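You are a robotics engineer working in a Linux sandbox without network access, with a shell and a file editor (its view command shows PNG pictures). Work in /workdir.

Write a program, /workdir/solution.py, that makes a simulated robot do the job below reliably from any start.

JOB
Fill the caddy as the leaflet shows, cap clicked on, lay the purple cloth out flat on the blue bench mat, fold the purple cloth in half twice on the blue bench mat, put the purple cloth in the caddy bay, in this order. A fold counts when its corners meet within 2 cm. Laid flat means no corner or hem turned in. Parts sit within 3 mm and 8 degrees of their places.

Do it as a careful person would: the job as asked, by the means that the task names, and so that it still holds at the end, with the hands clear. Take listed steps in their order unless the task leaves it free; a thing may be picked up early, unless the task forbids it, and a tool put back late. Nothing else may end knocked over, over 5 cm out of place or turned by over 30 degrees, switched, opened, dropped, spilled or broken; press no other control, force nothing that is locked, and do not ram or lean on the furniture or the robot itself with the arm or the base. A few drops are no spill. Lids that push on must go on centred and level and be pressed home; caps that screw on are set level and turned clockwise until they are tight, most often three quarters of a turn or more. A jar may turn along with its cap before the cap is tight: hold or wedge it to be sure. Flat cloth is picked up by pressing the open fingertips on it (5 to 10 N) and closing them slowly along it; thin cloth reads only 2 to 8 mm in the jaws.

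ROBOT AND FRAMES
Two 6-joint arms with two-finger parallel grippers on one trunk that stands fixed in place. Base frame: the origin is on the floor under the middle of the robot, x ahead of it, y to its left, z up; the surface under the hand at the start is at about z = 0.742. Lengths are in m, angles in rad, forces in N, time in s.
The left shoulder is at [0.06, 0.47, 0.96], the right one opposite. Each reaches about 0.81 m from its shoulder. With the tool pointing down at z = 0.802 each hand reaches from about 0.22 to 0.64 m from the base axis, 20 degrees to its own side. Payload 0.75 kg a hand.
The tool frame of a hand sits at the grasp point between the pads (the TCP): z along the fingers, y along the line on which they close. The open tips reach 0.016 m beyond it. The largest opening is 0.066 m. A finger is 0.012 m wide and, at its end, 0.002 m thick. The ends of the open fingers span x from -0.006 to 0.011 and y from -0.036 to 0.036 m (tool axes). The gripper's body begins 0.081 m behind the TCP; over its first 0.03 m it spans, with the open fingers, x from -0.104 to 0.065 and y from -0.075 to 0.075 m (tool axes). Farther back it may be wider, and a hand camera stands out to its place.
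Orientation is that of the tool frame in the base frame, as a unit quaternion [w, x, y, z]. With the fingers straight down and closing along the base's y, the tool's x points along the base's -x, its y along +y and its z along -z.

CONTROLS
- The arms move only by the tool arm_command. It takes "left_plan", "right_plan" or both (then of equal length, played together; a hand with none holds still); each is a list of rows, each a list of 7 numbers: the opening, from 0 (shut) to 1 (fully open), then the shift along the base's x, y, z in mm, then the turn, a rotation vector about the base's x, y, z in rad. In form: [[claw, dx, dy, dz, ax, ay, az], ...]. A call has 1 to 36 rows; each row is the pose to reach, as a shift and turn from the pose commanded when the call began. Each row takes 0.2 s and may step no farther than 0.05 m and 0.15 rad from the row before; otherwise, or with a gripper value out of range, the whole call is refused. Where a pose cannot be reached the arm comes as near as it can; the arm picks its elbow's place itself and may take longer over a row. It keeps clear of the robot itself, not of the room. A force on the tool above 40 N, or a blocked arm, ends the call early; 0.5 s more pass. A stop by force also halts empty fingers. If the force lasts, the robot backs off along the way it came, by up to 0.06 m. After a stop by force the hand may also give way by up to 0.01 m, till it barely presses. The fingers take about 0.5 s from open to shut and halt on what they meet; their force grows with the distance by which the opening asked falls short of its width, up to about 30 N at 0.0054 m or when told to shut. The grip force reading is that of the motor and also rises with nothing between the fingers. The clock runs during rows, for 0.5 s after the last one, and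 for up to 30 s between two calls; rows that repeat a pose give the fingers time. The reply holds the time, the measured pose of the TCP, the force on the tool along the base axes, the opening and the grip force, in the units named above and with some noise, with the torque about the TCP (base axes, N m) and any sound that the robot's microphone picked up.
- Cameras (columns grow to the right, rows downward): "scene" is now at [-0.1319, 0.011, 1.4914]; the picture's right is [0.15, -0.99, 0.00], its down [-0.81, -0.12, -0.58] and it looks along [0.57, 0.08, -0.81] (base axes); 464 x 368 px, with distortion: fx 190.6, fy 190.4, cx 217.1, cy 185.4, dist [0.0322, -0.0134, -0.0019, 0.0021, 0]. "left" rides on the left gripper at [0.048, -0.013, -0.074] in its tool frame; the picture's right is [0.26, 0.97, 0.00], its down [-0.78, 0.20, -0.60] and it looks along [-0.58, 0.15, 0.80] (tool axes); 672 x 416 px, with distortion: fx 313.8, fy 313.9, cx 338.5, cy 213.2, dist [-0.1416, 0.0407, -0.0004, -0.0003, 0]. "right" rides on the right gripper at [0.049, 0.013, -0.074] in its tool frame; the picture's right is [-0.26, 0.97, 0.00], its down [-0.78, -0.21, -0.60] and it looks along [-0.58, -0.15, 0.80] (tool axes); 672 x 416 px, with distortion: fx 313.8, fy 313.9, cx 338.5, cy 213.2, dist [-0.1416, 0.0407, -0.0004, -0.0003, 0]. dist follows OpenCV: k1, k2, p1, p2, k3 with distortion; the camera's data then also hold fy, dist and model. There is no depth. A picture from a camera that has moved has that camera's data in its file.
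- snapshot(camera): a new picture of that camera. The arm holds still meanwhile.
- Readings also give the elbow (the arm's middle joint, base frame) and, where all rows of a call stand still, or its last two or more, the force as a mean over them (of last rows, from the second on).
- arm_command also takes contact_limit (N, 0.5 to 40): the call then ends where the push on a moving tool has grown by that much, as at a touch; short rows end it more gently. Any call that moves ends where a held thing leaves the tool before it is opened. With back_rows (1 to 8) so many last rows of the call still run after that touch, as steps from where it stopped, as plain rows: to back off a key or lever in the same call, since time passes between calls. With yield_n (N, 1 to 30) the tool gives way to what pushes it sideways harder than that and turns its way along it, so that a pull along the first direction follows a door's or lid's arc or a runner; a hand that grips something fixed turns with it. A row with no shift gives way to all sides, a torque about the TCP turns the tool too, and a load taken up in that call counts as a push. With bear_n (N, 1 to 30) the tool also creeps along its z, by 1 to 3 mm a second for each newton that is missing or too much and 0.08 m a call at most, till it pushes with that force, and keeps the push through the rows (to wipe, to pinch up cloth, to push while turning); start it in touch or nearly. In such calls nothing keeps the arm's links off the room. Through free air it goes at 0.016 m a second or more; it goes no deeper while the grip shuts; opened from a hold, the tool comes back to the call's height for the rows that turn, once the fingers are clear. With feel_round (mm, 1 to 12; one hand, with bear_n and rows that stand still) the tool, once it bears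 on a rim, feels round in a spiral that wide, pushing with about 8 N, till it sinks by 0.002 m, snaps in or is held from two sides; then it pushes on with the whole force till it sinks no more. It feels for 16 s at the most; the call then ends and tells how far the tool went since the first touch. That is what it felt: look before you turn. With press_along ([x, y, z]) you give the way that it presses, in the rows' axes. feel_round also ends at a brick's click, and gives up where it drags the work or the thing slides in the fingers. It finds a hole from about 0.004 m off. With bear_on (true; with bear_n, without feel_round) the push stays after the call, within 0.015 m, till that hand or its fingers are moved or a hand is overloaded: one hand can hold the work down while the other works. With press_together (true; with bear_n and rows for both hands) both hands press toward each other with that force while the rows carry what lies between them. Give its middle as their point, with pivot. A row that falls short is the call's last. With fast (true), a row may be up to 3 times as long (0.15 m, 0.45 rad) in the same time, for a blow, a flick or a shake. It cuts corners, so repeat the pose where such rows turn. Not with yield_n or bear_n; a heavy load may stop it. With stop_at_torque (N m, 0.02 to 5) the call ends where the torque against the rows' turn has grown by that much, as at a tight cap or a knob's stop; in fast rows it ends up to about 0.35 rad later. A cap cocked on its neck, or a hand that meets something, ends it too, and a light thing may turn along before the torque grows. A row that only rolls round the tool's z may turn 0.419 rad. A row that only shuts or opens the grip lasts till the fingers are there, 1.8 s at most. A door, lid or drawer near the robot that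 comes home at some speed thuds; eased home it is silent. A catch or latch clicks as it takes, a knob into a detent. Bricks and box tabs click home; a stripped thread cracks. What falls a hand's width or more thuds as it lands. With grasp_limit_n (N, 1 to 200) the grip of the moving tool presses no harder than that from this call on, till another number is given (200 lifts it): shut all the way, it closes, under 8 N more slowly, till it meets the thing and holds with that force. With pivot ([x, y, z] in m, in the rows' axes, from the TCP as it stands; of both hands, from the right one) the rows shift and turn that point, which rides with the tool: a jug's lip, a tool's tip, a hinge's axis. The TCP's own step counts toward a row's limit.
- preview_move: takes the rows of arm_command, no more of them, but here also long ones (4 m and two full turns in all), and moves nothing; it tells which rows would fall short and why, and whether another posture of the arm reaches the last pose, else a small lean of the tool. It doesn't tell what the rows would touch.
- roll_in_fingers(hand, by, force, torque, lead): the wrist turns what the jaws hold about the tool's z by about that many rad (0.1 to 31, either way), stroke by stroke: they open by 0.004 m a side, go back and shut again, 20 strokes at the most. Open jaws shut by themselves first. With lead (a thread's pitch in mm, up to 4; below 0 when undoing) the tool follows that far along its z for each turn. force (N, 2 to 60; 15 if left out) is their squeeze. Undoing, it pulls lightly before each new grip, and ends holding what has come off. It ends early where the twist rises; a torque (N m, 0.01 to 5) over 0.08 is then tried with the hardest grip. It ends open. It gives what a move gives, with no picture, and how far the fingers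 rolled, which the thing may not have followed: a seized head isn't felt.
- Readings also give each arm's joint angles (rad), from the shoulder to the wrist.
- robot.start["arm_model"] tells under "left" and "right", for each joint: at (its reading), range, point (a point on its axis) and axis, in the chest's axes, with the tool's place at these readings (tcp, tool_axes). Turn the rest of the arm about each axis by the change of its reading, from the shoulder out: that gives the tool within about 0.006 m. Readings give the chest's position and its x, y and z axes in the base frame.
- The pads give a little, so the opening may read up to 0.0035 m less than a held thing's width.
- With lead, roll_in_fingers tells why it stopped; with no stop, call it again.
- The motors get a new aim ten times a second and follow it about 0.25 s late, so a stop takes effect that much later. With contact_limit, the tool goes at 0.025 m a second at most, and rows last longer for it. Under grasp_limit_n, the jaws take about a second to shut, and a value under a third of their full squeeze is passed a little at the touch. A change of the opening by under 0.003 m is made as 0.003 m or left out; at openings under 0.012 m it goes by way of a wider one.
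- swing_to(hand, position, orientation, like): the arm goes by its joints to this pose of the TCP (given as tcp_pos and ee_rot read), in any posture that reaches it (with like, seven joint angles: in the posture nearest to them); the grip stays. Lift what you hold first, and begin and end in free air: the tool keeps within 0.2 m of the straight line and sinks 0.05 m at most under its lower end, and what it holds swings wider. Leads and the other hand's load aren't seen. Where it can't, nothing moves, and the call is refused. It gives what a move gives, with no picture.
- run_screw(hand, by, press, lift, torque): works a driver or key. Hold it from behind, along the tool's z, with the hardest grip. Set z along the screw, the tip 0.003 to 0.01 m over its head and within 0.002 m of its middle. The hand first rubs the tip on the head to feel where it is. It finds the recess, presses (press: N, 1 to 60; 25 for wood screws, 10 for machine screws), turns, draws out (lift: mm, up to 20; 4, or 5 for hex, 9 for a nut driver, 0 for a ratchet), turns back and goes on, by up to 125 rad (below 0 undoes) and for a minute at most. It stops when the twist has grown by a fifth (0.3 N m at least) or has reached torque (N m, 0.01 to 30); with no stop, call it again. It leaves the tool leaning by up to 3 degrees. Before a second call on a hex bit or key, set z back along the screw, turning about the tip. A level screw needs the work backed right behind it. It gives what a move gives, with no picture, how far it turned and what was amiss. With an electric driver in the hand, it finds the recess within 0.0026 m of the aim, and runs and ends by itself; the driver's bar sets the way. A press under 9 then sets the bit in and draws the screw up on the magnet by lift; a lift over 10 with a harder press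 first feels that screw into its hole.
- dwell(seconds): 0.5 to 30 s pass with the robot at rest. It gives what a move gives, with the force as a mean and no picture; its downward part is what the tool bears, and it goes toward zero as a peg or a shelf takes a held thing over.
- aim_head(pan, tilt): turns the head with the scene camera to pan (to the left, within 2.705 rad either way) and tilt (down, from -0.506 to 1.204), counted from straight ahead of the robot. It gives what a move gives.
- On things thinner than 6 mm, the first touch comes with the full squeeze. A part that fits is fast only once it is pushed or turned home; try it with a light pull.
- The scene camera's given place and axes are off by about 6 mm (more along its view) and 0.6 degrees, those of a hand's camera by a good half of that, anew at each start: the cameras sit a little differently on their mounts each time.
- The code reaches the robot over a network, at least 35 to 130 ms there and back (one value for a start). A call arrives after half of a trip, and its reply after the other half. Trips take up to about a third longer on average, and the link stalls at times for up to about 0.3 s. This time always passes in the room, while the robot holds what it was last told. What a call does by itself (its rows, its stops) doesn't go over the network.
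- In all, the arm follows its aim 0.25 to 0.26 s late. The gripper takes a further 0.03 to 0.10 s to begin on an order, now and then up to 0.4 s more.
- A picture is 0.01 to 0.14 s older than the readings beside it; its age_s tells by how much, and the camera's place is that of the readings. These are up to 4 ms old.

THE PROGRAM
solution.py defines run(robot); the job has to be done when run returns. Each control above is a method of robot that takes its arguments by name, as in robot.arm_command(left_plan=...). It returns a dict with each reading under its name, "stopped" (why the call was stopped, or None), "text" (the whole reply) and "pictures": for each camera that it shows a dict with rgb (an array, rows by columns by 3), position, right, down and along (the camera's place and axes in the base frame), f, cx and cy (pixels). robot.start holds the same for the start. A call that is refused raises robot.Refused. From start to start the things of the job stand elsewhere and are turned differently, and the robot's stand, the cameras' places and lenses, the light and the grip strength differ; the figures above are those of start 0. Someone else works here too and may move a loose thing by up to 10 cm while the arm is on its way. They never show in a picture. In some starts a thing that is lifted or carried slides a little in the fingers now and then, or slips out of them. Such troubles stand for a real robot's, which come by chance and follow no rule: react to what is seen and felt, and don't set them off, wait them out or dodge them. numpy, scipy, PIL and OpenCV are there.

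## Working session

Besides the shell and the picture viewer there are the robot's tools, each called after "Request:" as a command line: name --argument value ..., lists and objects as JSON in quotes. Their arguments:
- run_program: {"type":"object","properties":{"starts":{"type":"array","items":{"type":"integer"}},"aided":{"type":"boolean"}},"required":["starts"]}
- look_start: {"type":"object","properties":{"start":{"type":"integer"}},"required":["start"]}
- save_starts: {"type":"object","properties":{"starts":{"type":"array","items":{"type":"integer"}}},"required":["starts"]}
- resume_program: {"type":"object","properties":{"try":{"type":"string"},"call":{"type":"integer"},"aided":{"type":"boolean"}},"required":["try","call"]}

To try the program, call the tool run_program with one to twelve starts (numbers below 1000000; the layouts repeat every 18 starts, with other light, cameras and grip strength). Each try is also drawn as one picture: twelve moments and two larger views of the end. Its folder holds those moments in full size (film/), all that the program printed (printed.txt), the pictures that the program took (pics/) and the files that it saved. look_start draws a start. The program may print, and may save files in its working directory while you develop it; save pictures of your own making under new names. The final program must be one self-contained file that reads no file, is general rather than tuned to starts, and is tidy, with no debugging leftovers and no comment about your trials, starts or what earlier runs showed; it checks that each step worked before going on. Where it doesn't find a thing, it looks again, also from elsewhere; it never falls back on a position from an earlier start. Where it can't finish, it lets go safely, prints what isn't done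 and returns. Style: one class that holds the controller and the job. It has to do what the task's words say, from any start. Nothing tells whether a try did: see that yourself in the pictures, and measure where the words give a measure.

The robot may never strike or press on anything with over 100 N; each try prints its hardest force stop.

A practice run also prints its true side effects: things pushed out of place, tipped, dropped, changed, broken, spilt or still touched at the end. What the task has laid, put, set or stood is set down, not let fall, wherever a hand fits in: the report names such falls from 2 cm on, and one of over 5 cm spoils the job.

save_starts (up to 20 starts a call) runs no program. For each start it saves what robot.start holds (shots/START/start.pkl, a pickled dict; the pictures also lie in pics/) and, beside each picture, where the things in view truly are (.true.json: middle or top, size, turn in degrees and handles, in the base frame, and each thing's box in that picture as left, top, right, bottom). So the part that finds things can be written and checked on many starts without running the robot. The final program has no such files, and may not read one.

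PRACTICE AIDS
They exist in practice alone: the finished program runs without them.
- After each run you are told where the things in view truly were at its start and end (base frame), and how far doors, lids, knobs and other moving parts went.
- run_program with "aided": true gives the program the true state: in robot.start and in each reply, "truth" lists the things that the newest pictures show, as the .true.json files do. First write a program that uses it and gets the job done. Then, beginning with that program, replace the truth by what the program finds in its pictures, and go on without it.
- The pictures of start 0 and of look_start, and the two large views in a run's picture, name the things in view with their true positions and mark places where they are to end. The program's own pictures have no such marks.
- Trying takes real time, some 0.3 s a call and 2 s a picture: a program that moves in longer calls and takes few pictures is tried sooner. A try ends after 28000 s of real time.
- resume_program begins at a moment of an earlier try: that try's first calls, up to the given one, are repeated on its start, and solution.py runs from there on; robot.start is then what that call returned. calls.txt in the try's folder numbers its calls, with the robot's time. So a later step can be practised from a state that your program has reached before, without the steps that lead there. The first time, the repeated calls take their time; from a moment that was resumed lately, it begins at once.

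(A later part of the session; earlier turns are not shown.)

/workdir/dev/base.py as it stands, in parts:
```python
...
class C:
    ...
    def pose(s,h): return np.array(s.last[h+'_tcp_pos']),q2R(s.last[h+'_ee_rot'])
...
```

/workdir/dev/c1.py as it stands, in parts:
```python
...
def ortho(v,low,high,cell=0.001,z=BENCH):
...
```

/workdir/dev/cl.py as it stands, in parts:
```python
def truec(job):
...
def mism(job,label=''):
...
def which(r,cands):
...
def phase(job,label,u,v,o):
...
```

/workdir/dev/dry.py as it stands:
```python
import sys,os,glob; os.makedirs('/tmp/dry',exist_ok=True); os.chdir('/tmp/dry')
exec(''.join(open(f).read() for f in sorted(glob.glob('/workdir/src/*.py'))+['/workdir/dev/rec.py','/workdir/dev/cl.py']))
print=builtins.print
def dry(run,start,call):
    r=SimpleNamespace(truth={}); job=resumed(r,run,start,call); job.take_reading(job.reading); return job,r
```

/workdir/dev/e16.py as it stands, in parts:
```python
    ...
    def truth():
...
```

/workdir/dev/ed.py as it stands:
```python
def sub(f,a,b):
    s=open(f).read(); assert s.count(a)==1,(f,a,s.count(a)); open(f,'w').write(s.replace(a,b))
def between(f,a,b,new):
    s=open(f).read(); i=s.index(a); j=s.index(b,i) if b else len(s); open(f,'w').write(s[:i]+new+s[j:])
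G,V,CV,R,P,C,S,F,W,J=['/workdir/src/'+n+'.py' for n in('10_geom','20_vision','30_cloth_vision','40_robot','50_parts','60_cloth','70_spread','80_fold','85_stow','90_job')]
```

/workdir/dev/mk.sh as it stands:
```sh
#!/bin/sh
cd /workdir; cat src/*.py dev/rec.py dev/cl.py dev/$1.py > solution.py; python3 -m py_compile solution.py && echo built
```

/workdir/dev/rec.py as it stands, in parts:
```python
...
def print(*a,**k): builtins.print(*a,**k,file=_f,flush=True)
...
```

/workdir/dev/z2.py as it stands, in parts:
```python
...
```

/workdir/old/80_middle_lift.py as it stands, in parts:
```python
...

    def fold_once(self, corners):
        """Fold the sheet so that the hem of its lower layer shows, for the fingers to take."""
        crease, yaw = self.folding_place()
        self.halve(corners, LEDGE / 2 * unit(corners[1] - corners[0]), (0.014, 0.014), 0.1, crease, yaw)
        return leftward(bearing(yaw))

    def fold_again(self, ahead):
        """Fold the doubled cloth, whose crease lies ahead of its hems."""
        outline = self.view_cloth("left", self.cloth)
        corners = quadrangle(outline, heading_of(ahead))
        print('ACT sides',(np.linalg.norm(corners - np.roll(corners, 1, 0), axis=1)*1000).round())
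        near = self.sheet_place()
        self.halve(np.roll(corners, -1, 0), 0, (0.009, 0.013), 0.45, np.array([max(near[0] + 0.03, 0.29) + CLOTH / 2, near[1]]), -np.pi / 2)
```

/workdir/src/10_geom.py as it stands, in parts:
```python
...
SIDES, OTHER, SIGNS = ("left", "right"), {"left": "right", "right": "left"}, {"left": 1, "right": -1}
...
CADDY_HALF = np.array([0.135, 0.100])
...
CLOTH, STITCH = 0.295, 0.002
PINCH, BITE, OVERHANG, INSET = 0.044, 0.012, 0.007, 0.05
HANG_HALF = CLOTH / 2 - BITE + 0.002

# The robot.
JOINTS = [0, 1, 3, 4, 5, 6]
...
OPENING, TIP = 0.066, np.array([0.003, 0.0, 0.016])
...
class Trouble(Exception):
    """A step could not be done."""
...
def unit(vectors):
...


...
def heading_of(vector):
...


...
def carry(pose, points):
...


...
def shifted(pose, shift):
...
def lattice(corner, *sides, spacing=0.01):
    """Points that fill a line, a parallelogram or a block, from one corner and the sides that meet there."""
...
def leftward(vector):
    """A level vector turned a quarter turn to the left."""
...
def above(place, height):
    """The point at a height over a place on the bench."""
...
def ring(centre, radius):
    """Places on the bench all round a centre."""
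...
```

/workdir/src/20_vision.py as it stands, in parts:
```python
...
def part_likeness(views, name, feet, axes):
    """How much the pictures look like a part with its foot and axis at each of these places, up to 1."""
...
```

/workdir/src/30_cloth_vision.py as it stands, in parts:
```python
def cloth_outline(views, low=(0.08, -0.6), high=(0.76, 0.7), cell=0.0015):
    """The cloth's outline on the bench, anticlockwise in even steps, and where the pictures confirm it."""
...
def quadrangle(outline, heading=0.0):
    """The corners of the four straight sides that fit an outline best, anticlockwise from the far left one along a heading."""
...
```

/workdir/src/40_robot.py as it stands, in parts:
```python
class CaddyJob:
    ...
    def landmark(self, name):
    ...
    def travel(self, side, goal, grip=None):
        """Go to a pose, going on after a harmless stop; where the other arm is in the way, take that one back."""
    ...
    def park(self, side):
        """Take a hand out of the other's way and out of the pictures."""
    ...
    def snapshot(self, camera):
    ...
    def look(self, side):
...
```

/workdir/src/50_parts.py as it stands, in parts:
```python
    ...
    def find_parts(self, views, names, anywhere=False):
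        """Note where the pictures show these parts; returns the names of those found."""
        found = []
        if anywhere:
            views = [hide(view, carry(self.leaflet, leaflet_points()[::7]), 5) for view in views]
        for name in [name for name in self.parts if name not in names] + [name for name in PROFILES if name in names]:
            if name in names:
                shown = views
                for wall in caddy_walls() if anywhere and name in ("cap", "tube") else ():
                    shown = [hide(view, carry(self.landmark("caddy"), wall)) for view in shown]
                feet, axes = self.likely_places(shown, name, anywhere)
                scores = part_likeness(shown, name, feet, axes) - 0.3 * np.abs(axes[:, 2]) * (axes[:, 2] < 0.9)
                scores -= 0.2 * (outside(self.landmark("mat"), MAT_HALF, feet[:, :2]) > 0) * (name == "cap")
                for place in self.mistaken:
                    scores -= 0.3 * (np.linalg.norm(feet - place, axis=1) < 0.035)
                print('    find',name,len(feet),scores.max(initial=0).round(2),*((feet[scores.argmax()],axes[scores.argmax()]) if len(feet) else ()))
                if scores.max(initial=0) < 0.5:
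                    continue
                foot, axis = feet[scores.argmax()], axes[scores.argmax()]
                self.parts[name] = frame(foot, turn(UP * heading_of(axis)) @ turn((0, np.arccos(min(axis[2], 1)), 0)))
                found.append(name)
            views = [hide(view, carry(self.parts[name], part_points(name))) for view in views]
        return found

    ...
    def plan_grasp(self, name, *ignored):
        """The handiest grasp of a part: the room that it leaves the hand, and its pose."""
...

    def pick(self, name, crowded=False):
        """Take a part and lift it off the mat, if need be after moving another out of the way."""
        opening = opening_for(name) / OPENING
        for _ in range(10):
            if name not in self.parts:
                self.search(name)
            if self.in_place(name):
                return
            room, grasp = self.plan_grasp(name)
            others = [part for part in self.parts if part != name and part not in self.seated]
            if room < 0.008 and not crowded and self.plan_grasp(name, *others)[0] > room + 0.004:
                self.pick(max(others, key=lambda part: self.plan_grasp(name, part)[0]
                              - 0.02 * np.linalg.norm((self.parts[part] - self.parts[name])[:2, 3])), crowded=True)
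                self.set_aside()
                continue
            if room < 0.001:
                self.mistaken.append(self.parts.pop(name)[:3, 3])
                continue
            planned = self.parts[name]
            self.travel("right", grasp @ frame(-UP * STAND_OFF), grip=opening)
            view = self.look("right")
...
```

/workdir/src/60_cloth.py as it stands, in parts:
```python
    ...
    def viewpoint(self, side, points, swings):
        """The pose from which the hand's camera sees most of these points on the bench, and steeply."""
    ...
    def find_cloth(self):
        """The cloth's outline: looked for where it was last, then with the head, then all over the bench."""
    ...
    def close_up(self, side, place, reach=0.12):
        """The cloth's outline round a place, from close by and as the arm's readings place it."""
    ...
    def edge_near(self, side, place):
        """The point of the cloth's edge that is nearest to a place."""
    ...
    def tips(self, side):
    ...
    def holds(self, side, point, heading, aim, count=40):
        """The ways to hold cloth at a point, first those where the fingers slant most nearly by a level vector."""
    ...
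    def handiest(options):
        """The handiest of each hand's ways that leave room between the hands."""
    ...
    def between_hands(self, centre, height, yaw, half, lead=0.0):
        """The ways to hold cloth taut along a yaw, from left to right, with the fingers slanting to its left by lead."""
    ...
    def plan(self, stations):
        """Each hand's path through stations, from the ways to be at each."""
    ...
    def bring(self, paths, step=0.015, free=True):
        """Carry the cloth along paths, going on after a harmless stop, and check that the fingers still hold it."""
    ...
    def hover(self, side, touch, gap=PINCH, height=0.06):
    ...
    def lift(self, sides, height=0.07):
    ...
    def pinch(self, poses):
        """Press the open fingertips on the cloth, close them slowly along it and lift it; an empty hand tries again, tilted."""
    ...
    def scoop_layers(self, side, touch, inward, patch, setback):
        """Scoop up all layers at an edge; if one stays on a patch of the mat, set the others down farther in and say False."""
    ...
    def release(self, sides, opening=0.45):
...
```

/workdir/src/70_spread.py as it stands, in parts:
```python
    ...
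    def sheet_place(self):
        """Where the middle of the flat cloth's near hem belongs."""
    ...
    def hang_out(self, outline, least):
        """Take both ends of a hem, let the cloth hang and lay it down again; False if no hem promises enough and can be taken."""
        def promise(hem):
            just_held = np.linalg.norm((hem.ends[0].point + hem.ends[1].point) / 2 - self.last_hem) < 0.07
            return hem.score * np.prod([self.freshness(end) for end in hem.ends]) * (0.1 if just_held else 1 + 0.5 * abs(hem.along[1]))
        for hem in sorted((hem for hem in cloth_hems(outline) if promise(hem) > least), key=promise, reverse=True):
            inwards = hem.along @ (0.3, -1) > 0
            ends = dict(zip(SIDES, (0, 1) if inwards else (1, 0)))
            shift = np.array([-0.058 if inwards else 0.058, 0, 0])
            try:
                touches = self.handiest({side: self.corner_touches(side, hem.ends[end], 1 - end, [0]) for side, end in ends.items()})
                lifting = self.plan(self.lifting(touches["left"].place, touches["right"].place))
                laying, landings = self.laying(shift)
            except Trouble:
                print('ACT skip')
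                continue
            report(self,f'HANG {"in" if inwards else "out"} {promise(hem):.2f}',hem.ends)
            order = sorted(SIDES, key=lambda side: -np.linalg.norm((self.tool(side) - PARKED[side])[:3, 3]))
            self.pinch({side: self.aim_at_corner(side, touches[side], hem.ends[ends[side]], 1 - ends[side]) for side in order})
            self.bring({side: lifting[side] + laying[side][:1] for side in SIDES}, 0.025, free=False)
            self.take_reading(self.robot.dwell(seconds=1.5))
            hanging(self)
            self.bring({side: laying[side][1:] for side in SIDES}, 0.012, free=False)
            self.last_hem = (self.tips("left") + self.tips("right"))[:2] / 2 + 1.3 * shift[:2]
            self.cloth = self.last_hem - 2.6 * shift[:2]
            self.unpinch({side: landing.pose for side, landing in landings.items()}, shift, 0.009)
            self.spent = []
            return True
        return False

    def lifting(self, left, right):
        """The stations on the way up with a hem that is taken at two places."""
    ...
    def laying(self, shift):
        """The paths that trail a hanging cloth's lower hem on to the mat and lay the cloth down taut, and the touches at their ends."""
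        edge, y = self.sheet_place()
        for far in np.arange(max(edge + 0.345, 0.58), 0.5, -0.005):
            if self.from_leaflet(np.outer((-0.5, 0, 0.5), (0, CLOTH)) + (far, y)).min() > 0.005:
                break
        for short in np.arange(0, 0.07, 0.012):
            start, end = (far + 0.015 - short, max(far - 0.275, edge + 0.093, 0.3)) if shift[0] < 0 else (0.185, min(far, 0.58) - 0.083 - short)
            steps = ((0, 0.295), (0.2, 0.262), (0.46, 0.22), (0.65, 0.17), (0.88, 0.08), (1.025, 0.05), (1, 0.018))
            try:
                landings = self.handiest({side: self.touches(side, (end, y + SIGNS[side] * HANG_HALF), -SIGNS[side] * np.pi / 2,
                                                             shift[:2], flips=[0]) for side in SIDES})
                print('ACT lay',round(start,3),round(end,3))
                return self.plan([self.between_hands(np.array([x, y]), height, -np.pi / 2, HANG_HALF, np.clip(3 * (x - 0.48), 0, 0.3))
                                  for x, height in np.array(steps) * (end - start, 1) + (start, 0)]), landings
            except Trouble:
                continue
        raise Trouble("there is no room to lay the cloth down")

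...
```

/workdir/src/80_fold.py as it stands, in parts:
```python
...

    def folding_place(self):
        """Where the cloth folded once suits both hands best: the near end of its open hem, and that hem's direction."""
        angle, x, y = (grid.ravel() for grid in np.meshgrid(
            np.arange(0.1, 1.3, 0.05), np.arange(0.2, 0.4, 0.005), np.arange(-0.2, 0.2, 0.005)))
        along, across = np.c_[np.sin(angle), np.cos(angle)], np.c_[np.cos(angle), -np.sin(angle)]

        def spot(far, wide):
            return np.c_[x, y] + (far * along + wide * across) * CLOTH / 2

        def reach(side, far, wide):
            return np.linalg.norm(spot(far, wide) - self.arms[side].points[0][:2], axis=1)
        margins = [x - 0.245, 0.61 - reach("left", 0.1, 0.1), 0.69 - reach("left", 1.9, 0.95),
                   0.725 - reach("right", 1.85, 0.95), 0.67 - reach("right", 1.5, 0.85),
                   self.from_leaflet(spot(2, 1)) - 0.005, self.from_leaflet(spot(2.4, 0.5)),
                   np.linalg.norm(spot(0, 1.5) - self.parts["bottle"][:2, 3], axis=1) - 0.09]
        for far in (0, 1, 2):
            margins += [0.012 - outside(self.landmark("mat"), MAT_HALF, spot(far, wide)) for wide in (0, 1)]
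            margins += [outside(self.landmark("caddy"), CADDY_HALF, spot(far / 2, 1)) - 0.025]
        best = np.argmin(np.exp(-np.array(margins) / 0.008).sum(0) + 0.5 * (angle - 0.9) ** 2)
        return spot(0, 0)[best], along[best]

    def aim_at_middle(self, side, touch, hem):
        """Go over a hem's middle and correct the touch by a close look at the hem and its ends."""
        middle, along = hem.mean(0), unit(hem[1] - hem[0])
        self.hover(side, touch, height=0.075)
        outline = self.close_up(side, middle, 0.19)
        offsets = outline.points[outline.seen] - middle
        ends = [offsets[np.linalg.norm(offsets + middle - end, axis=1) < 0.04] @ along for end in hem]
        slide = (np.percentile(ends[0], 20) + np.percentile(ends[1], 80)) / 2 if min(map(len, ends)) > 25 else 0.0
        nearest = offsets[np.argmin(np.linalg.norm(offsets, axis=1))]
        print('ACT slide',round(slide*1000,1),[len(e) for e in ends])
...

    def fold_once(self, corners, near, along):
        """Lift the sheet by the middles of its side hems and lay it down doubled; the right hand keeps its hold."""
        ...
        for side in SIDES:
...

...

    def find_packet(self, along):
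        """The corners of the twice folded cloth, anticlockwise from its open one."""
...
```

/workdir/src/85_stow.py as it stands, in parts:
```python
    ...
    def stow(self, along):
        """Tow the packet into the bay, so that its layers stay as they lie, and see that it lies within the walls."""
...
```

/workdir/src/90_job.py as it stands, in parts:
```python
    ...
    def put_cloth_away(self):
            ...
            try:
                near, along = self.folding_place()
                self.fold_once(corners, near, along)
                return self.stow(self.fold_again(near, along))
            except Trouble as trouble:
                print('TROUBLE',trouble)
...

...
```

```bash
cd /workdir; cp -r src old/src17; cat > /tmp/p.py <<'E'
exec(open('/workdir/dev/ed.py').read())
between(F,'    def folding_place(self):','    def aim_at_middle(','')
between(F,'    def fold_once(self','    def find_packet(','''    def fold_once(self, corners):
        """Lift the sheet by the middles of its side hems and lay it down doubled; returns the middle of its open hem."""
        hems = {"left": corners[:2], "right": corners[2:]}
        inward = {side: unit((hems[OTHER[side]] - hems[side]).sum(0)) for side in SIDES}
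        touches = self.handiest({side: self.touches(side, hems[side].mean(0) + 0.014 * inward[side], heading_of(inward[side]), flips=[0])
                                 for side in SIDES})
        for side in SIDES:
            self.aim_at_middle(side, touches[side], hems[side])
        half = np.linalg.norm(carry(touches["left"].pose, TIP) - carry(touches["right"].pose, TIP)) / 2
        middle = np.maximum(self.sheet_place() + (0.008, 0), (0.26, -0.05))
        centre, yaw, end = corners.mean(0), heading_of(inward["left"]), middle + (CLOTH / 2 - 0.012, 0)
        stations = [self.between_hands(centre + share * (end - (0.185, 0) - centre), 0.16 - 0.015 * share, yaw - share * (yaw + np.pi / 2), half)
                    for share in (0, 0.5, 1)]
        stations += [self.between_hands(end - (back, 0), height, -np.pi / 2, half, -0.3 * (height < 0.05)) for back, height in DOUBLING]
        paths = self.plan(stations)
        self.pinch({side: touch.pose for side, touch in touches.items()})
        self.bring(paths)
        self.cloth = middle + (CLOTH / 4, 0)
        self.release(SIDES)
        self.lift(SIDES)
        return middle

    def open_corner(self, outline, place, along, across):
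        """The outermost corner of the layers near a place, whose hems run from it in these two directions."""
        points = outline.points[outline.seen & (np.linalg.norm(outline.points - place, axis=1) < 0.045)]
        if len(points) < 12:
            raise Trouble("a corner of the folded cloth is not in its place")
        return sum(direction * np.percentile(points @ direction, 8) for direction in (along, across))

    def take_hems(self, middle, across):
        """Scoop up both layers at their open hem; where the lower one stays, set the upper one back from it and try again."""
        along, bite = leftward(across), (PINCH / 2 - OVERHANG) * across
        touch = self.handiest({"left": self.touches("left", middle + bite, heading_of(-along), PINCH / 2 * across, flips=[0])})["left"]
        for _ in range(4):
            self.hover("left", touch)
            outline = self.close_up("left", middle)
            edge = outline.points[outline.seen & (np.linalg.norm(outline.points - middle, axis=1) < 0.03)]
            middle = middle + across * np.percentile((edge - middle) @ across, 10)
            touch.place = middle + bite
            patch = lattice(above(middle - 0.015 * along, 0.002), (*(0.03 * along), 0), (*(0.025 * across), 0), spacing=0.002)
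            if self.scoop_layers("left", touch, across, patch, 0.032):
                return middle
        raise Trouble("the lower layer's hem does not come up")

    def fold_again(self, middle):
        """Lift the doubled cloth by the middles of its open hem and its crease, and lay it down doubled again."""
        views, (across, along) = [], np.eye(2)
        self.park("right")
        for way in (-1, 1):
            self.travel("left", self.viewpoint("left", ring(middle + way * CLOTH / 2 * along, 0.06), np.arange(-1.2, 1.3, 0.4)), grip=1.0)
            views.append(self.look("left"))
        outline = cloth_outline(views)
        if outline is None:
            raise Trouble("the folded cloth is not to be seen")
        ends = np.array([self.open_corner(outline, middle + way * CLOTH / 2 * along, -way * along, across) for way in (-1, 1)])
        along = unit(ends[1] - ends[0])
        across = -leftward(along)
        mism(self,f'half {np.linalg.norm(ends[1]-ends[0]):.3f} {outline.area/CLOTH**2:.2f}')
        phase(self,'half',along,across,ends.mean(0))
        middle = self.take_hems(ends.mean(0), across)
        crease = middle + CLOTH / 2 * across

        def hem_held(place, height):
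            return self.holds("left", above(place, height), heading_of(-along), 0.5 * across - 0.3 * along, 80)
        ways = self.handiest({"left": hem_held(middle + 0.033 * across, 0.012),
                              "right": self.touches("right", crease - 0.014 * across, heading_of(across), flips=[0])})
        self.bring({"left": [ways["left"].pose]})
        self.hover("right", ways["right"])
        phase(self,'scooped',along,across,ends.mean(0))
        self.pinch({"right": shifted(ways["right"].pose, (*((self.edge_near("right", crease) - crease) @ across * across), 0))})
        half, start = (self.tips("right") - self.tips("left"))[:2] @ across / 2, (self.tips("right") + self.tips("left"))[:2] / 2
        end = np.array([start[0], -0.08])
        steps = [((start + end + 0.185 * along) / 2, 0.15), (end + 0.185 * along, 0.145), *((end + back * along, height) for back, height in DOUBLING)]
        paths = self.plan([{"left": hem_held(centre - half * across - 0.008 * along * (height < 0.05), height + 0.01 * (height > 0.03)),
                            "right": self.holds("right", above(centre + half * across, height), heading_of(across), 0.3 * along - 0.1 * across, 80)}
                           for centre, height in steps])
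        self.bring({side: paths[side][:2] for side in SIDES})
        phase(self,'lifted',along,across,end)
        self.bring({side: paths[side][2:] for side in SIDES})
        phase(self,'held',along,across,end)
        self.cloth = end + CLOTH / 4 * along
        self.release(SIDES)
        self.lift(SIDES)
        phase(self,'gone',along,across,end)
        return along

''')
sub(G,"HANG_HALF = CLOTH / 2 - BITE + 0.002\n","HANG_HALF = CLOTH / 2 - BITE + 0.002\nDOUBLING = ((0.18, 0.135), (0.11, 0.107), (0.035, 0.04), (0, 0.018))  # From the crease's place, and above the bench.\n")
sub(J,'''                near, along = self.folding_place()
                self.fold_once(corners, near, along)
                return self.stow(self.fold_again(near, along))
''','''                return self.stow(self.fold_again(self.fold_once(corners)))
''')
# laying
sub(S,'''            steps = ((0, 0.295), (0.2, 0.262), (0.46, 0.22), (0.65, 0.17), (0.88, 0.08), (1.025, 0.05), (1, 0.018))
''','''            way = np.sign(shift[0])
            steps = ((start, 0.29), (start, 0.258), (start + 0.035 * way, 0.235), (start + 0.12 * way, 0.17), (end - 0.025 * way, 0.08),
                     (end + 0.022 * way, 0.036), (end + 0.002 * way, 0.008))
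''')
sub(S,"for x, height in np.array(steps) * (end - start, 1) + (start, 0)]), landings","for x, height in steps]), landings")
sub(S,'''            self.bring({side: lifting[side] + laying[side][:1] for side in SIDES}, 0.025, free=False)
''','''            self.bring({side: lifting[side] + laying[side][:1] for side in SIDES}, 0.025)
''')
sub(S,'''            self.bring({side: laying[side][1:] for side in SIDES}, 0.012, free=False)
''','''            self.bring({side: laying[side][1:-1] for side in SIDES}, 0.012)
            self.bring({side: laying[side][-1:] for side in SIDES}, 0.006, free=False)
''')
# parts
sub(P,"scores = part_likeness(shown, name, feet, axes) - 0.3 * np.abs(axes[:, 2]) * (axes[:, 2] < 0.9)","scores = part_likeness(shown, name, feet, axes) - (0.06 + 0.3 * np.abs(axes[:, 2])) * (axes[:, 2] < 0.9)")
sub(P,"def pick(self, name, crowded=False):","def pick(self, name, waiting=()):")
sub(P,'''            others = [part for part in self.parts if part != name and part not in self.seated]
            if room < 0.008 and not crowded and self.plan_grasp(name, *others)[0] > room + 0.004:
''','''            others = [part for part in self.parts if part not in (name, *waiting, *self.seated)]
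            if room < (0.013 if waiting else 0.008) and self.plan_grasp(name, *others)[0] > room + 0.004:
''')
sub(P,"[:2, 3])), crowded=True)","[:2, 3])), (name, *waiting))")
E
python3 /tmp/p.py; cat > dev/e66.py <<'E'
def main(r):
    job=self=which(r,[(118,2,95)]); job.spent=[]
    job.robot.snapshot(camera='left')
    corners=quadrangle(job.find_cloth()) if 0 else None
    C=truec(job)[:,:2]; c=C.mean(0); corners=C[np.argsort((np.arctan2(*(C-c).T[::-1]))%(2*np.pi))]
    along=job.fold_again(job.fold_once(corners))
    job.stow(along)
E
cat > /tmp/a.py <<'E'
import sys; __name__='x'; exec(open('/workdir/dev/ortho.py').read())
job,r=dry(118,2,95); print(np.array(r.truth['purple cloth']['own_corners']).round(3), job.sheet_place())
for a in job.arms.values(): a.flip=0
across,along=np.eye(2)
for middle in ((0.26,0),(0.275,0),(0.283,-0.05),(0.26,-0.05),(0.25,0.0)):
    middle=np.array(middle); crease=middle+CLOTH/2*across
    hem_held=lambda place,height: job.holds("left", above(place, height), heading_of(-along), 0.5 * across - 0.3 * along, 80)
    t=job.touches("left", middle + 0.015*across, heading_of(-along), PINCH / 2 * across, flips=[0]); out=[[round(x.lean,1) for x in t[:1]]]
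    try:
        w=job.handiest({"left": hem_held(middle + 0.033 * across, 0.012),"right": job.touches("right", crease - 0.014 * across, heading_of(across), flips=[0])})
        out+=[w[s].pose[:3,2].round(1)[:2] for s in SIDES]
        half=0.05; start=middle+(0.083,0); end=np.array([start[0],-0.08])
        steps = [((start + end + 0.185 * along) / 2, 0.15), (end + 0.185 * along, 0.145), *((end + back * along, height) for back, height in DOUBLING)]
        for centre,height in steps:
            w=job.handiest({"left": hem_held(centre - half * across, height + 0.01 * (height > 0.03)),"right": job.holds("right", above(centre + half * across, height), heading_of(across), 0.3 * along - 0.1 * across, 80)})
            out+=['|']+[w[s].pose[:3,2].round(1)[:2] for s in SIDES]
    except Trouble as e: out.append(e)
    print(middle,*out)
E
python3 /tmp/a.py
```

```text
[[ 0.223  0.15   0.743]
 [ 0.223 -0.148  0.744]
 [ 0.519 -0.147  0.743]
 [ 0.52   0.148  0.743]] [0.1729 0.    ]
[0.26 0.  ] [np.float64(0.1)] the hands cannot get there
[0.275 0.   ] [np.float64(0.1)] the hands cannot get there
[ 0.283 -0.05 ] [np.float64(0.1)] [ 0.5 -0.3] [0. 0.] | [ 0.5 -0.3] [-0.1  0.4] | [ 0.5 -0.3] [0.  0.6] | [ 0.5 -0.3] [0.  0.6] | [ 0.5 -0.3] [-0.1  0.3] | [ 0.5 -0.3] [-0.1  0.3] | [ 0.5 -0.3] [-0.1  0.3]
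[ 0.26 -0.05] [np.float64(0.1)] [ 0.4 -0.3] [-0.2  0. ] | [ 0.5 -0.3] [-0.1  0.3] | [ 0.5 -0.3] [-0.1  0.6] | [ 0.5 -0.3] [0.  0.5] | [ 0.5 -0.3] [-0.1  0.3] | [ 0.4 -0.3] [-0.1  0.3] | [ 0.4 -0.3] [-0.1  0.3]
[0.25 0.  ] [np.float64(0.1)] the hands cannot get there
```

```bash
cd /workdir; cat > /tmp/a.py <<'E'
import sys; __name__='x'; exec(open('/workdir/dev/ortho.py').read())
job,r=dry(118,2,95)
for a in job.arms.values(): a.flip=0
for ang in (0,0.15,0.3):
  along=np.array([np.sin(ang),np.cos(ang)]); across=-leftward(along)
  for y in (0,-0.015,-0.03):
    out=[]
    for x in (0.26,0.275,0.29):
        middle=np.array((x,y)); crease=middle+CLOTH/2*across
        L=job.holds("left", above(middle + 0.033 * across, 0.012), heading_of(-along), 0.5 * across - 0.3 * along, 150)
        Rr=job.touches("right", crease - 0.014 * across, heading_of(across), flips=[0])
        try: w=job.handiest({"left":L,"right":Rr}); out+=[w[s].pose[:3,2].round(1)[:2] for s in SIDES]
        except Trouble: out+=['no',len(L),round(min([t.lean for t in Rr],default=9),1)]
        out.append('|')
    print(ang,y,*out)
E
python3 /tmp/a.py
```

```text
0 0 no 108 -0.0 | no 120 0.1 | [ 0.6 -0.2] [0.1 0. ] |
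0 -0.015 no 98 -0.1 | [ 0.5 -0.3] [0. 0.] | [ 0.5 -0.3] [0. 0.] |
0 -0.03 [ 0.4 -0.3] [-0.2  0. ] | [ 0.5 -0.3] [0. 0.] | [ 0.5 -0.3] [0. 0.] |
0.15 0 [ 0.3 -0.3] [-0.2  0. ] | [ 0.5 -0.4] [0. 0.] | [ 0.5 -0.4] [0. 0.] |
0.15 -0.015 [ 0.3 -0.3] [-0.2  0. ] | [ 0.5 -0.4] [0. 0.] | [ 0.5 -0.4] [0. 0.] |
0.15 -0.03 [ 0.4 -0.5] [-0.1  0. ] | [ 0.5 -0.4] [0. 0.] | [ 0.5 -0.4] [0. 0.] |
0.3 0 [ 0.4 -0.4] [-0.1  0. ] | [ 0.4 -0.4] [0. 0.] | [ 0.4 -0.4] [0. 0.] |
0.3 -0.015 [ 0.4 -0.4] [-0.1  0. ] | [ 0.4 -0.4] [0. 0.] | [ 0.4 -0.4] [0. 0.] |
0.3 -0.03 [ 0.4 -0.4] [-0.1  0. ] | [ 0.4 -0.4] [0. 0.] | [ 0.4 -0.4] [0. 0.] |
```

```bash
cd /workdir; cat > /tmp/p.py <<'E'
exec(open('/workdir/dev/ed.py').read())
sub(F,"middle = np.maximum(self.sheet_place() + (0.008, 0), (0.26, -0.05))","middle = np.array([0.285, max(self.landmark(\"caddy\")[1, 3] + CADDY_HALF[1] + CLOTH / 2 + 0.02, -0.045)])")
E
python3 /tmp/p.py; sh dev/mk.sh e66
```

```text
built
```

Request:
resume_program --try "118_start2" --call 95 --aided true

```text
start 2: the program ran to its end; ended at 372 s after 56 calls; force stops 0; side effects: none; picture: runs/129_start2/film.png
truly, at the start (base frame, m): screen cleaner bottle middle [0.667, -0.368, 0.791], turned 75.0 degrees; swab tube middle [0.611, -0.435, 0.784], turned -158.0 degrees; dust brush middle [0.513, -0.465, 0.793], turned -114.0 degrees; spray cap middle [0.558, -0.4, 0.756], turned -14.0 degrees; purple cloth middle [0.383, 0.35, 0.755], its own corners [[0.433, 0.407, 0.746], [0.349, 0.379, 0.741], [0.28, 0.267, 0.741], [0.485, 0.322, 0.741]], 26% lying open; blue bench mat top [0.455, -0.15, 0.742], turned -90.0 degrees; caddy bay top [0.301, -0.335, 0.746], turned -90.0 degrees; cleaning caddy middle [0.335, -0.335, 0.757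], turned -90.0 degrees; leaflet middle [0.657, -0.084, 0.875], turned -105.0 degrees
truly, at the end (base frame, m): screen cleaner bottle middle [0.667, -0.368, 0.791], turned 75.0 degrees; swab tube middle [0.611, -0.435, 0.784], turned -158.0 degrees; dust brush middle [0.513, -0.465, 0.793], turned -114.0 degrees; spray cap middle [0.558, -0.4, 0.756], turned -14.0 degrees; purple cloth middle [0.348, -0.03, 0.75], its own corners [[0.275, 0.047, 0.743], [0.248, -0.016, 0.743], [0.263, -0.006, 0.743], [0.294, 0.061, 0.743]], 29% lying open; blue bench mat top [0.455, -0.15, 0.742], turned -90.0 degrees; caddy bay top [0.301, -0.335, 0.746], turned -90.0 degrees; cleaning caddy middle [0.335, -0.335, 0.757], turned -90.0 degrees; back cover middle [0.385, -0.755, 0.748], turned -95.0 degrees; slim battery middle [0.53, -0.665, 0.756], turned -90.0 degrees; main board middle [0.53, -0.755, 0.756], turned -90.0 degrees; board rest middle [0.53, -0.755, 0.747], turned -90.0 degrees
<run_path>.Trouble: the cloth is not neatly folded
```

```bash
cd /workdir; ls runs | tail -5; grep -E "^PHASE|stayed|pinched|MISM" runs/129_start2/log.txt | cut -c1-260; ls runs/129_start2 runs/129_start2/pics runs/129_start2/film
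```

```text
128_start471
128_start473
128_start476
128_start477
129_start2
    pinched [0.0022, 0.0022]
MISMATCH half 0.301 0.52 [3, 4, 297, 297, 299, 299] z [3, 8, 5, 1]
PHASE half (148, -11, 183) (153, 2, 3) (-146, 3, 8) (-146, 6, 5) (151, 4, 1)
    pinched scoop 0.0024
ACT stayed 0.0 1.0 0.0024 [[-73, 99, -46], [-66, -97, -49], [-65, -93, -49], [-72, 115, -48]]
PHASE scooped (-1, 30, 12) (112, -12, 2) (-126, -5, 7) (-120, -4, 4) (114, -1, 1)
    pinched [0.0026]
PHASE lifted (184, -46, 166) (242, -102, 71) (168, -111, 75) (169, -106, 76) (206, -92, 44)
PHASE held (-2, -51, 9) (129, -87, 1) (64, -116, 1) (73, -100, 1) (141, -70, 1)
PHASE gone (-6, -48, 78) (127, -89, 1) (64, -116, 1) (74, -101, 1) (141, -70, 1)
MISMATCH packet [18, 24, 54, 69, 74, 90] z [1, 1, 1, 1]
runs/129_start2:
calls.txt
film
film.png
log.pkl
log.txt
pics
printed.txt
solution.py

runs/129_start2/film:
00_0s.png
01_20s.png
02_43s.png
03_75s.png
04_94s.png
05_118s.png
06_149s.png
07_177s.png
08_213s.png
09_272s.png
10_321s.png
11_372s.png

runs/129_start2/pics:
122_left.json
122_left.png
123_left.json
123_left.png
126_left.json
126_left.png
128_right.json
128_right.png
142_left.json
142_left.png
145_left.json
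145_left.png
146_left.json
146_left.png
148_left.json
148_left.png
161_left.json
161_left.png
164_left.json
164_left.png
165_right.json
165_right.png
175_left.json
175_left.png
177_left.json
177_left.png
180_left.json
180_left.png
184_left.json
184_left.png
186_left.json
186_left.png
```

```bash
cd /workdir; cat src/80_fold.py; cat dev/e66.py
```

```text
    # ------------------------------------------------------------ folding

    def aim_at_middle(self, side, touch, hem):
        """Go over a hem's middle and correct the touch by a close look at the hem and its ends."""
        middle, along = hem.mean(0), unit(hem[1] - hem[0])
        self.hover(side, touch, height=0.075)
        outline = self.close_up(side, middle, 0.19)
        offsets = outline.points[outline.seen] - middle
        ends = [offsets[np.linalg.norm(offsets + middle - end, axis=1) < 0.04] @ along for end in hem]
        slide = (np.percentile(ends[0], 20) + np.percentile(ends[1], 80)) / 2 if min(map(len, ends)) > 25 else 0.0
        nearest = offsets[np.argmin(np.linalg.norm(offsets, axis=1))]
        print('ACT slide',round(slide*1000,1),[len(e) for e in ends])
        touch.pose = shifted(touch.pose, (*(nearest + (slide - nearest @ along) * along), 0))

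    def fold_once(self, corners):
        """Lift the sheet by the middles of its side hems and lay it down doubled; returns the middle of its open hem."""
        hems = {"left": corners[:2], "right": corners[2:]}
        inward = {side: unit((hems[OTHER[side]] - hems[side]).sum(0)) for side in SIDES}
        touches = self.handiest({side: self.touches(side, hems[side].mean(0) + 0.014 * inward[side], heading_of(inward[side]), flips=[0])
                                 for side in SIDES})
        for side in SIDES:
            self.aim_at_middle(side, touches[side], hems[side])
        half = np.linalg.norm(carry(touches["left"].pose, TIP) - carry(touches["right"].pose, TIP)) / 2
        middle = np.array([0.285, max(self.landmark("caddy")[1, 3] + CADDY_HALF[1] + CLOTH / 2 + 0.02, -0.045)])
        centre, yaw, end = corners.mean(0), heading_of(inward["left"]), middle + (CLOTH / 2 - 0.012, 0)
        stations = [self.between_hands(centre + share * (end - (0.185, 0) - centre), 0.16 - 0.015 * share, yaw - share * (yaw + np.pi / 2), half)
                    for share in (0, 0.5, 1)]
        stations += [self.between_hands(end - (back, 0), height, -np.pi / 2, half, -0.3 * (height < 0.05)) for back, height in DOUBLING]
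        paths = self.plan(stations)
        self.pinch({side: touch.pose for side, touch in touches.items()})
        self.bring(paths)
        self.cloth = middle + (CLOTH / 4, 0)
        self.release(SIDES)
        self.lift(SIDES)
        return middle

    def open_corner(self, outline, place, along, across):
        """The outermost corner of the layers near a place, whose hems run from it in these two directions."""
        points = outline.points[outline.seen & (np.linalg.norm(outline.points - place, axis=1) < 0.045)]
        if len(points) < 12:
            raise Trouble("a corner of the folded cloth is not in its place")
        return sum(direction * np.percentile(points @ direction, 8) for direction in (along, across))

    def take_hems(self, middle, across):
        """Scoop up both layers at their open hem; where the lower one stays, set the upper one back from it and try again."""
        along, bite = leftward(across), (PINCH / 2 - OVERHANG) * across
        touch = self.handiest({"left": self.touches("left", middle + bite, heading_of(-along), PINCH / 2 * across, flips=[0])})["left"]
        for _ in range(4):
            self.hover("left", touch)
            outline = self.close_up("left", middle)
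            edge = outline.points[outline.seen & (np.linalg.norm(outline.points - middle, axis=1) < 0.03)]
            middle = middle + across * np.percentile((edge - middle) @ across, 10)
            touch.place = middle + bite
            patch = lattice(above(middle - 0.015 * along, 0.002), (*(0.03 * along), 0), (*(0.025 * across), 0), spacing=0.002)
            if self.scoop_layers("left", touch, across, patch, 0.032):
                return middle
        raise Trouble("the lower layer's hem does not come up")

    def fold_again(self, middle):
        """Lift the doubled cloth by the middles of its open hem and its crease, and lay it down doubled again."""
        views, (across, along) = [], np.eye(2)
        self.park("right")
        for way in (-1, 1):
            self.travel("left", self.viewpoint("left", ring(middle + way * CLOTH / 2 * along, 0.06), np.arange(-1.2, 1.3, 0.4)), grip=1.0)
            views.append(self.look("left"))
        outline = cloth_outline(views)
        if outline is None:
            raise Trouble("the folded cloth is not to be seen")
        ends = np.array([self.open_corner(outline, middle + way * CLOTH / 2 * along, -way * along, across) for way in (-1, 1)])
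        along = unit(ends[1] - ends[0])
        across = -leftward(along)
        mism(self,f'half {np.linalg.norm(ends[1]-ends[0]):.3f} {outline.area/CLOTH**2:.2f}')
        phase(self,'half',along,across,ends.mean(0))
        middle = self.take_hems(ends.mean(0), across)
        crease = middle + CLOTH / 2 * across

        def hem_held(place, height):
            return self.holds("left", above(place, height), heading_of(-along), 0.5 * across - 0.3 * along, 80)
        ways = self.handiest({"left": hem_held(middle + 0.033 * across, 0.012),
                              "right": self.touches("right", crease - 0.014 * across, heading_of(across), flips=[0])})
        self.bring({"left": [ways["left"].pose]})
        self.hover("right", ways["right"])
        phase(self,'scooped',along,across,ends.mean(0))
        self.pinch({"right": shifted(ways["right"].pose, (*((self.edge_near("right", crease) - crease) @ across * across), 0))})
        half, start = (self.tips("right") - self.tips("left"))[:2] @ across / 2, (self.tips("right") + self.tips("left"))[:2] / 2
        end = np.array([start[0], -0.08])
        steps = [((start + end + 0.185 * along) / 2, 0.15), (end + 0.185 * along, 0.145), *((end + back * along, height) for back, height in DOUBLING)]
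        paths = self.plan([{"left": hem_held(centre - half * across - 0.008 * along * (height < 0.05), height + 0.01 * (height > 0.03)),
                            "right": self.holds("right", above(centre + half * across, height), heading_of(across), 0.3 * along - 0.1 * across, 80)}
                           for centre, height in steps])
        self.bring({side: paths[side][:2] for side in SIDES})
        phase(self,'lifted',along,across,end)
        self.bring({side: paths[side][2:] for side in SIDES})
        phase(self,'held',along,across,end)
        self.cloth = end + CLOTH / 4 * along
        self.release(SIDES)
        self.lift(SIDES)
        phase(self,'gone',along,across,end)
        return along

    def find_packet(self, along):
        """The corners of the twice folded cloth, anticlockwise from its open one."""
        outline = self.find_cloth()
        corners = quadrangle(outline, heading_of(along))
        sides = np.linalg.norm(corners - np.roll(corners, 1, 0), axis=1)
        mism(self,'packet'); uv(self,along,-leftward(along),corners[0])
        print('ACT packet',(sides*1000).round(),(cKDTree(outline.points).query(corners)[0]*1000).round())
        if np.abs(sides - CLOTH / 2 - 0.004).max() > 0.02 or outside(self.landmark("mat"), MAT_HALF, corners).max() > 0.035:
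            raise Trouble("the cloth is not neatly folded")
        return corners
def main(r):
    job=self=which(r,[(118,2,95)]); job.spent=[]
    job.robot.snapshot(camera='left')
    corners=quadrangle(job.find_cloth()) if 0 else None
    C=truec(job)[:,:2]; c=C.mean(0); corners=C[np.argsort((np.arctan2(*(C-c).T[::-1]))%(2*np.pi))]
    along=job.fold_again(job.fold_once(corners))
    job.stow(along)
```

```bash
cd /workdir; python3 dev/z2.py 3 520 129:2:148 129:2:161 129:2:164 129:2:165 129:2:175 129:2:177 129:2:180 129:2:184 129:2:186; cat runs/129_start2/calls.txt | sed -n 140,190p | cut -c1-150; grep -n "DOUBLING" src/*.py | head -3
```

```text
140 343.9 s arm_command
141 344.0 s snapshot
142 349.4 s arm_command
143 349.5 s snapshot
144 356.9 s arm_command
145 359.1 s arm_command
146 359.2 s snapshot
147 363.3 s arm_command
148 367.1 s arm_command
149 367.2 s snapshot
150 371.4 s arm_command
151 371.5 s snapshot
src/10_geom.py:39:DOUBLING = ((0.18, 0.135), (0.11, 0.107), (0.035, 0.04), (0, 0.018))  # From the crease's place, and above the bench.
src/80_fold.py:29:        stations += [self.between_hands(end - (back, 0), height, -np.pi / 2, half, -0.3 * (height < 0.05)) for back, height in DOUBLING]
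src/80_fold.py:88:        steps = [((start + end + 0.185 * along) / 2, 0.15), (end + 0.185 * along, 0.145), *((end + back * along, height) for back, height in DOUBLING)]Traceback (most recent call last):
  File "/workdir/dev/z2.py", line 7, in <module>
    P=L[key][int(k)][2]['pictures']; p=P[cam[0]] if cam else next(iter(P.values()))
      ~~~~~~^^^^^^^^
IndexError: list index out of range
```

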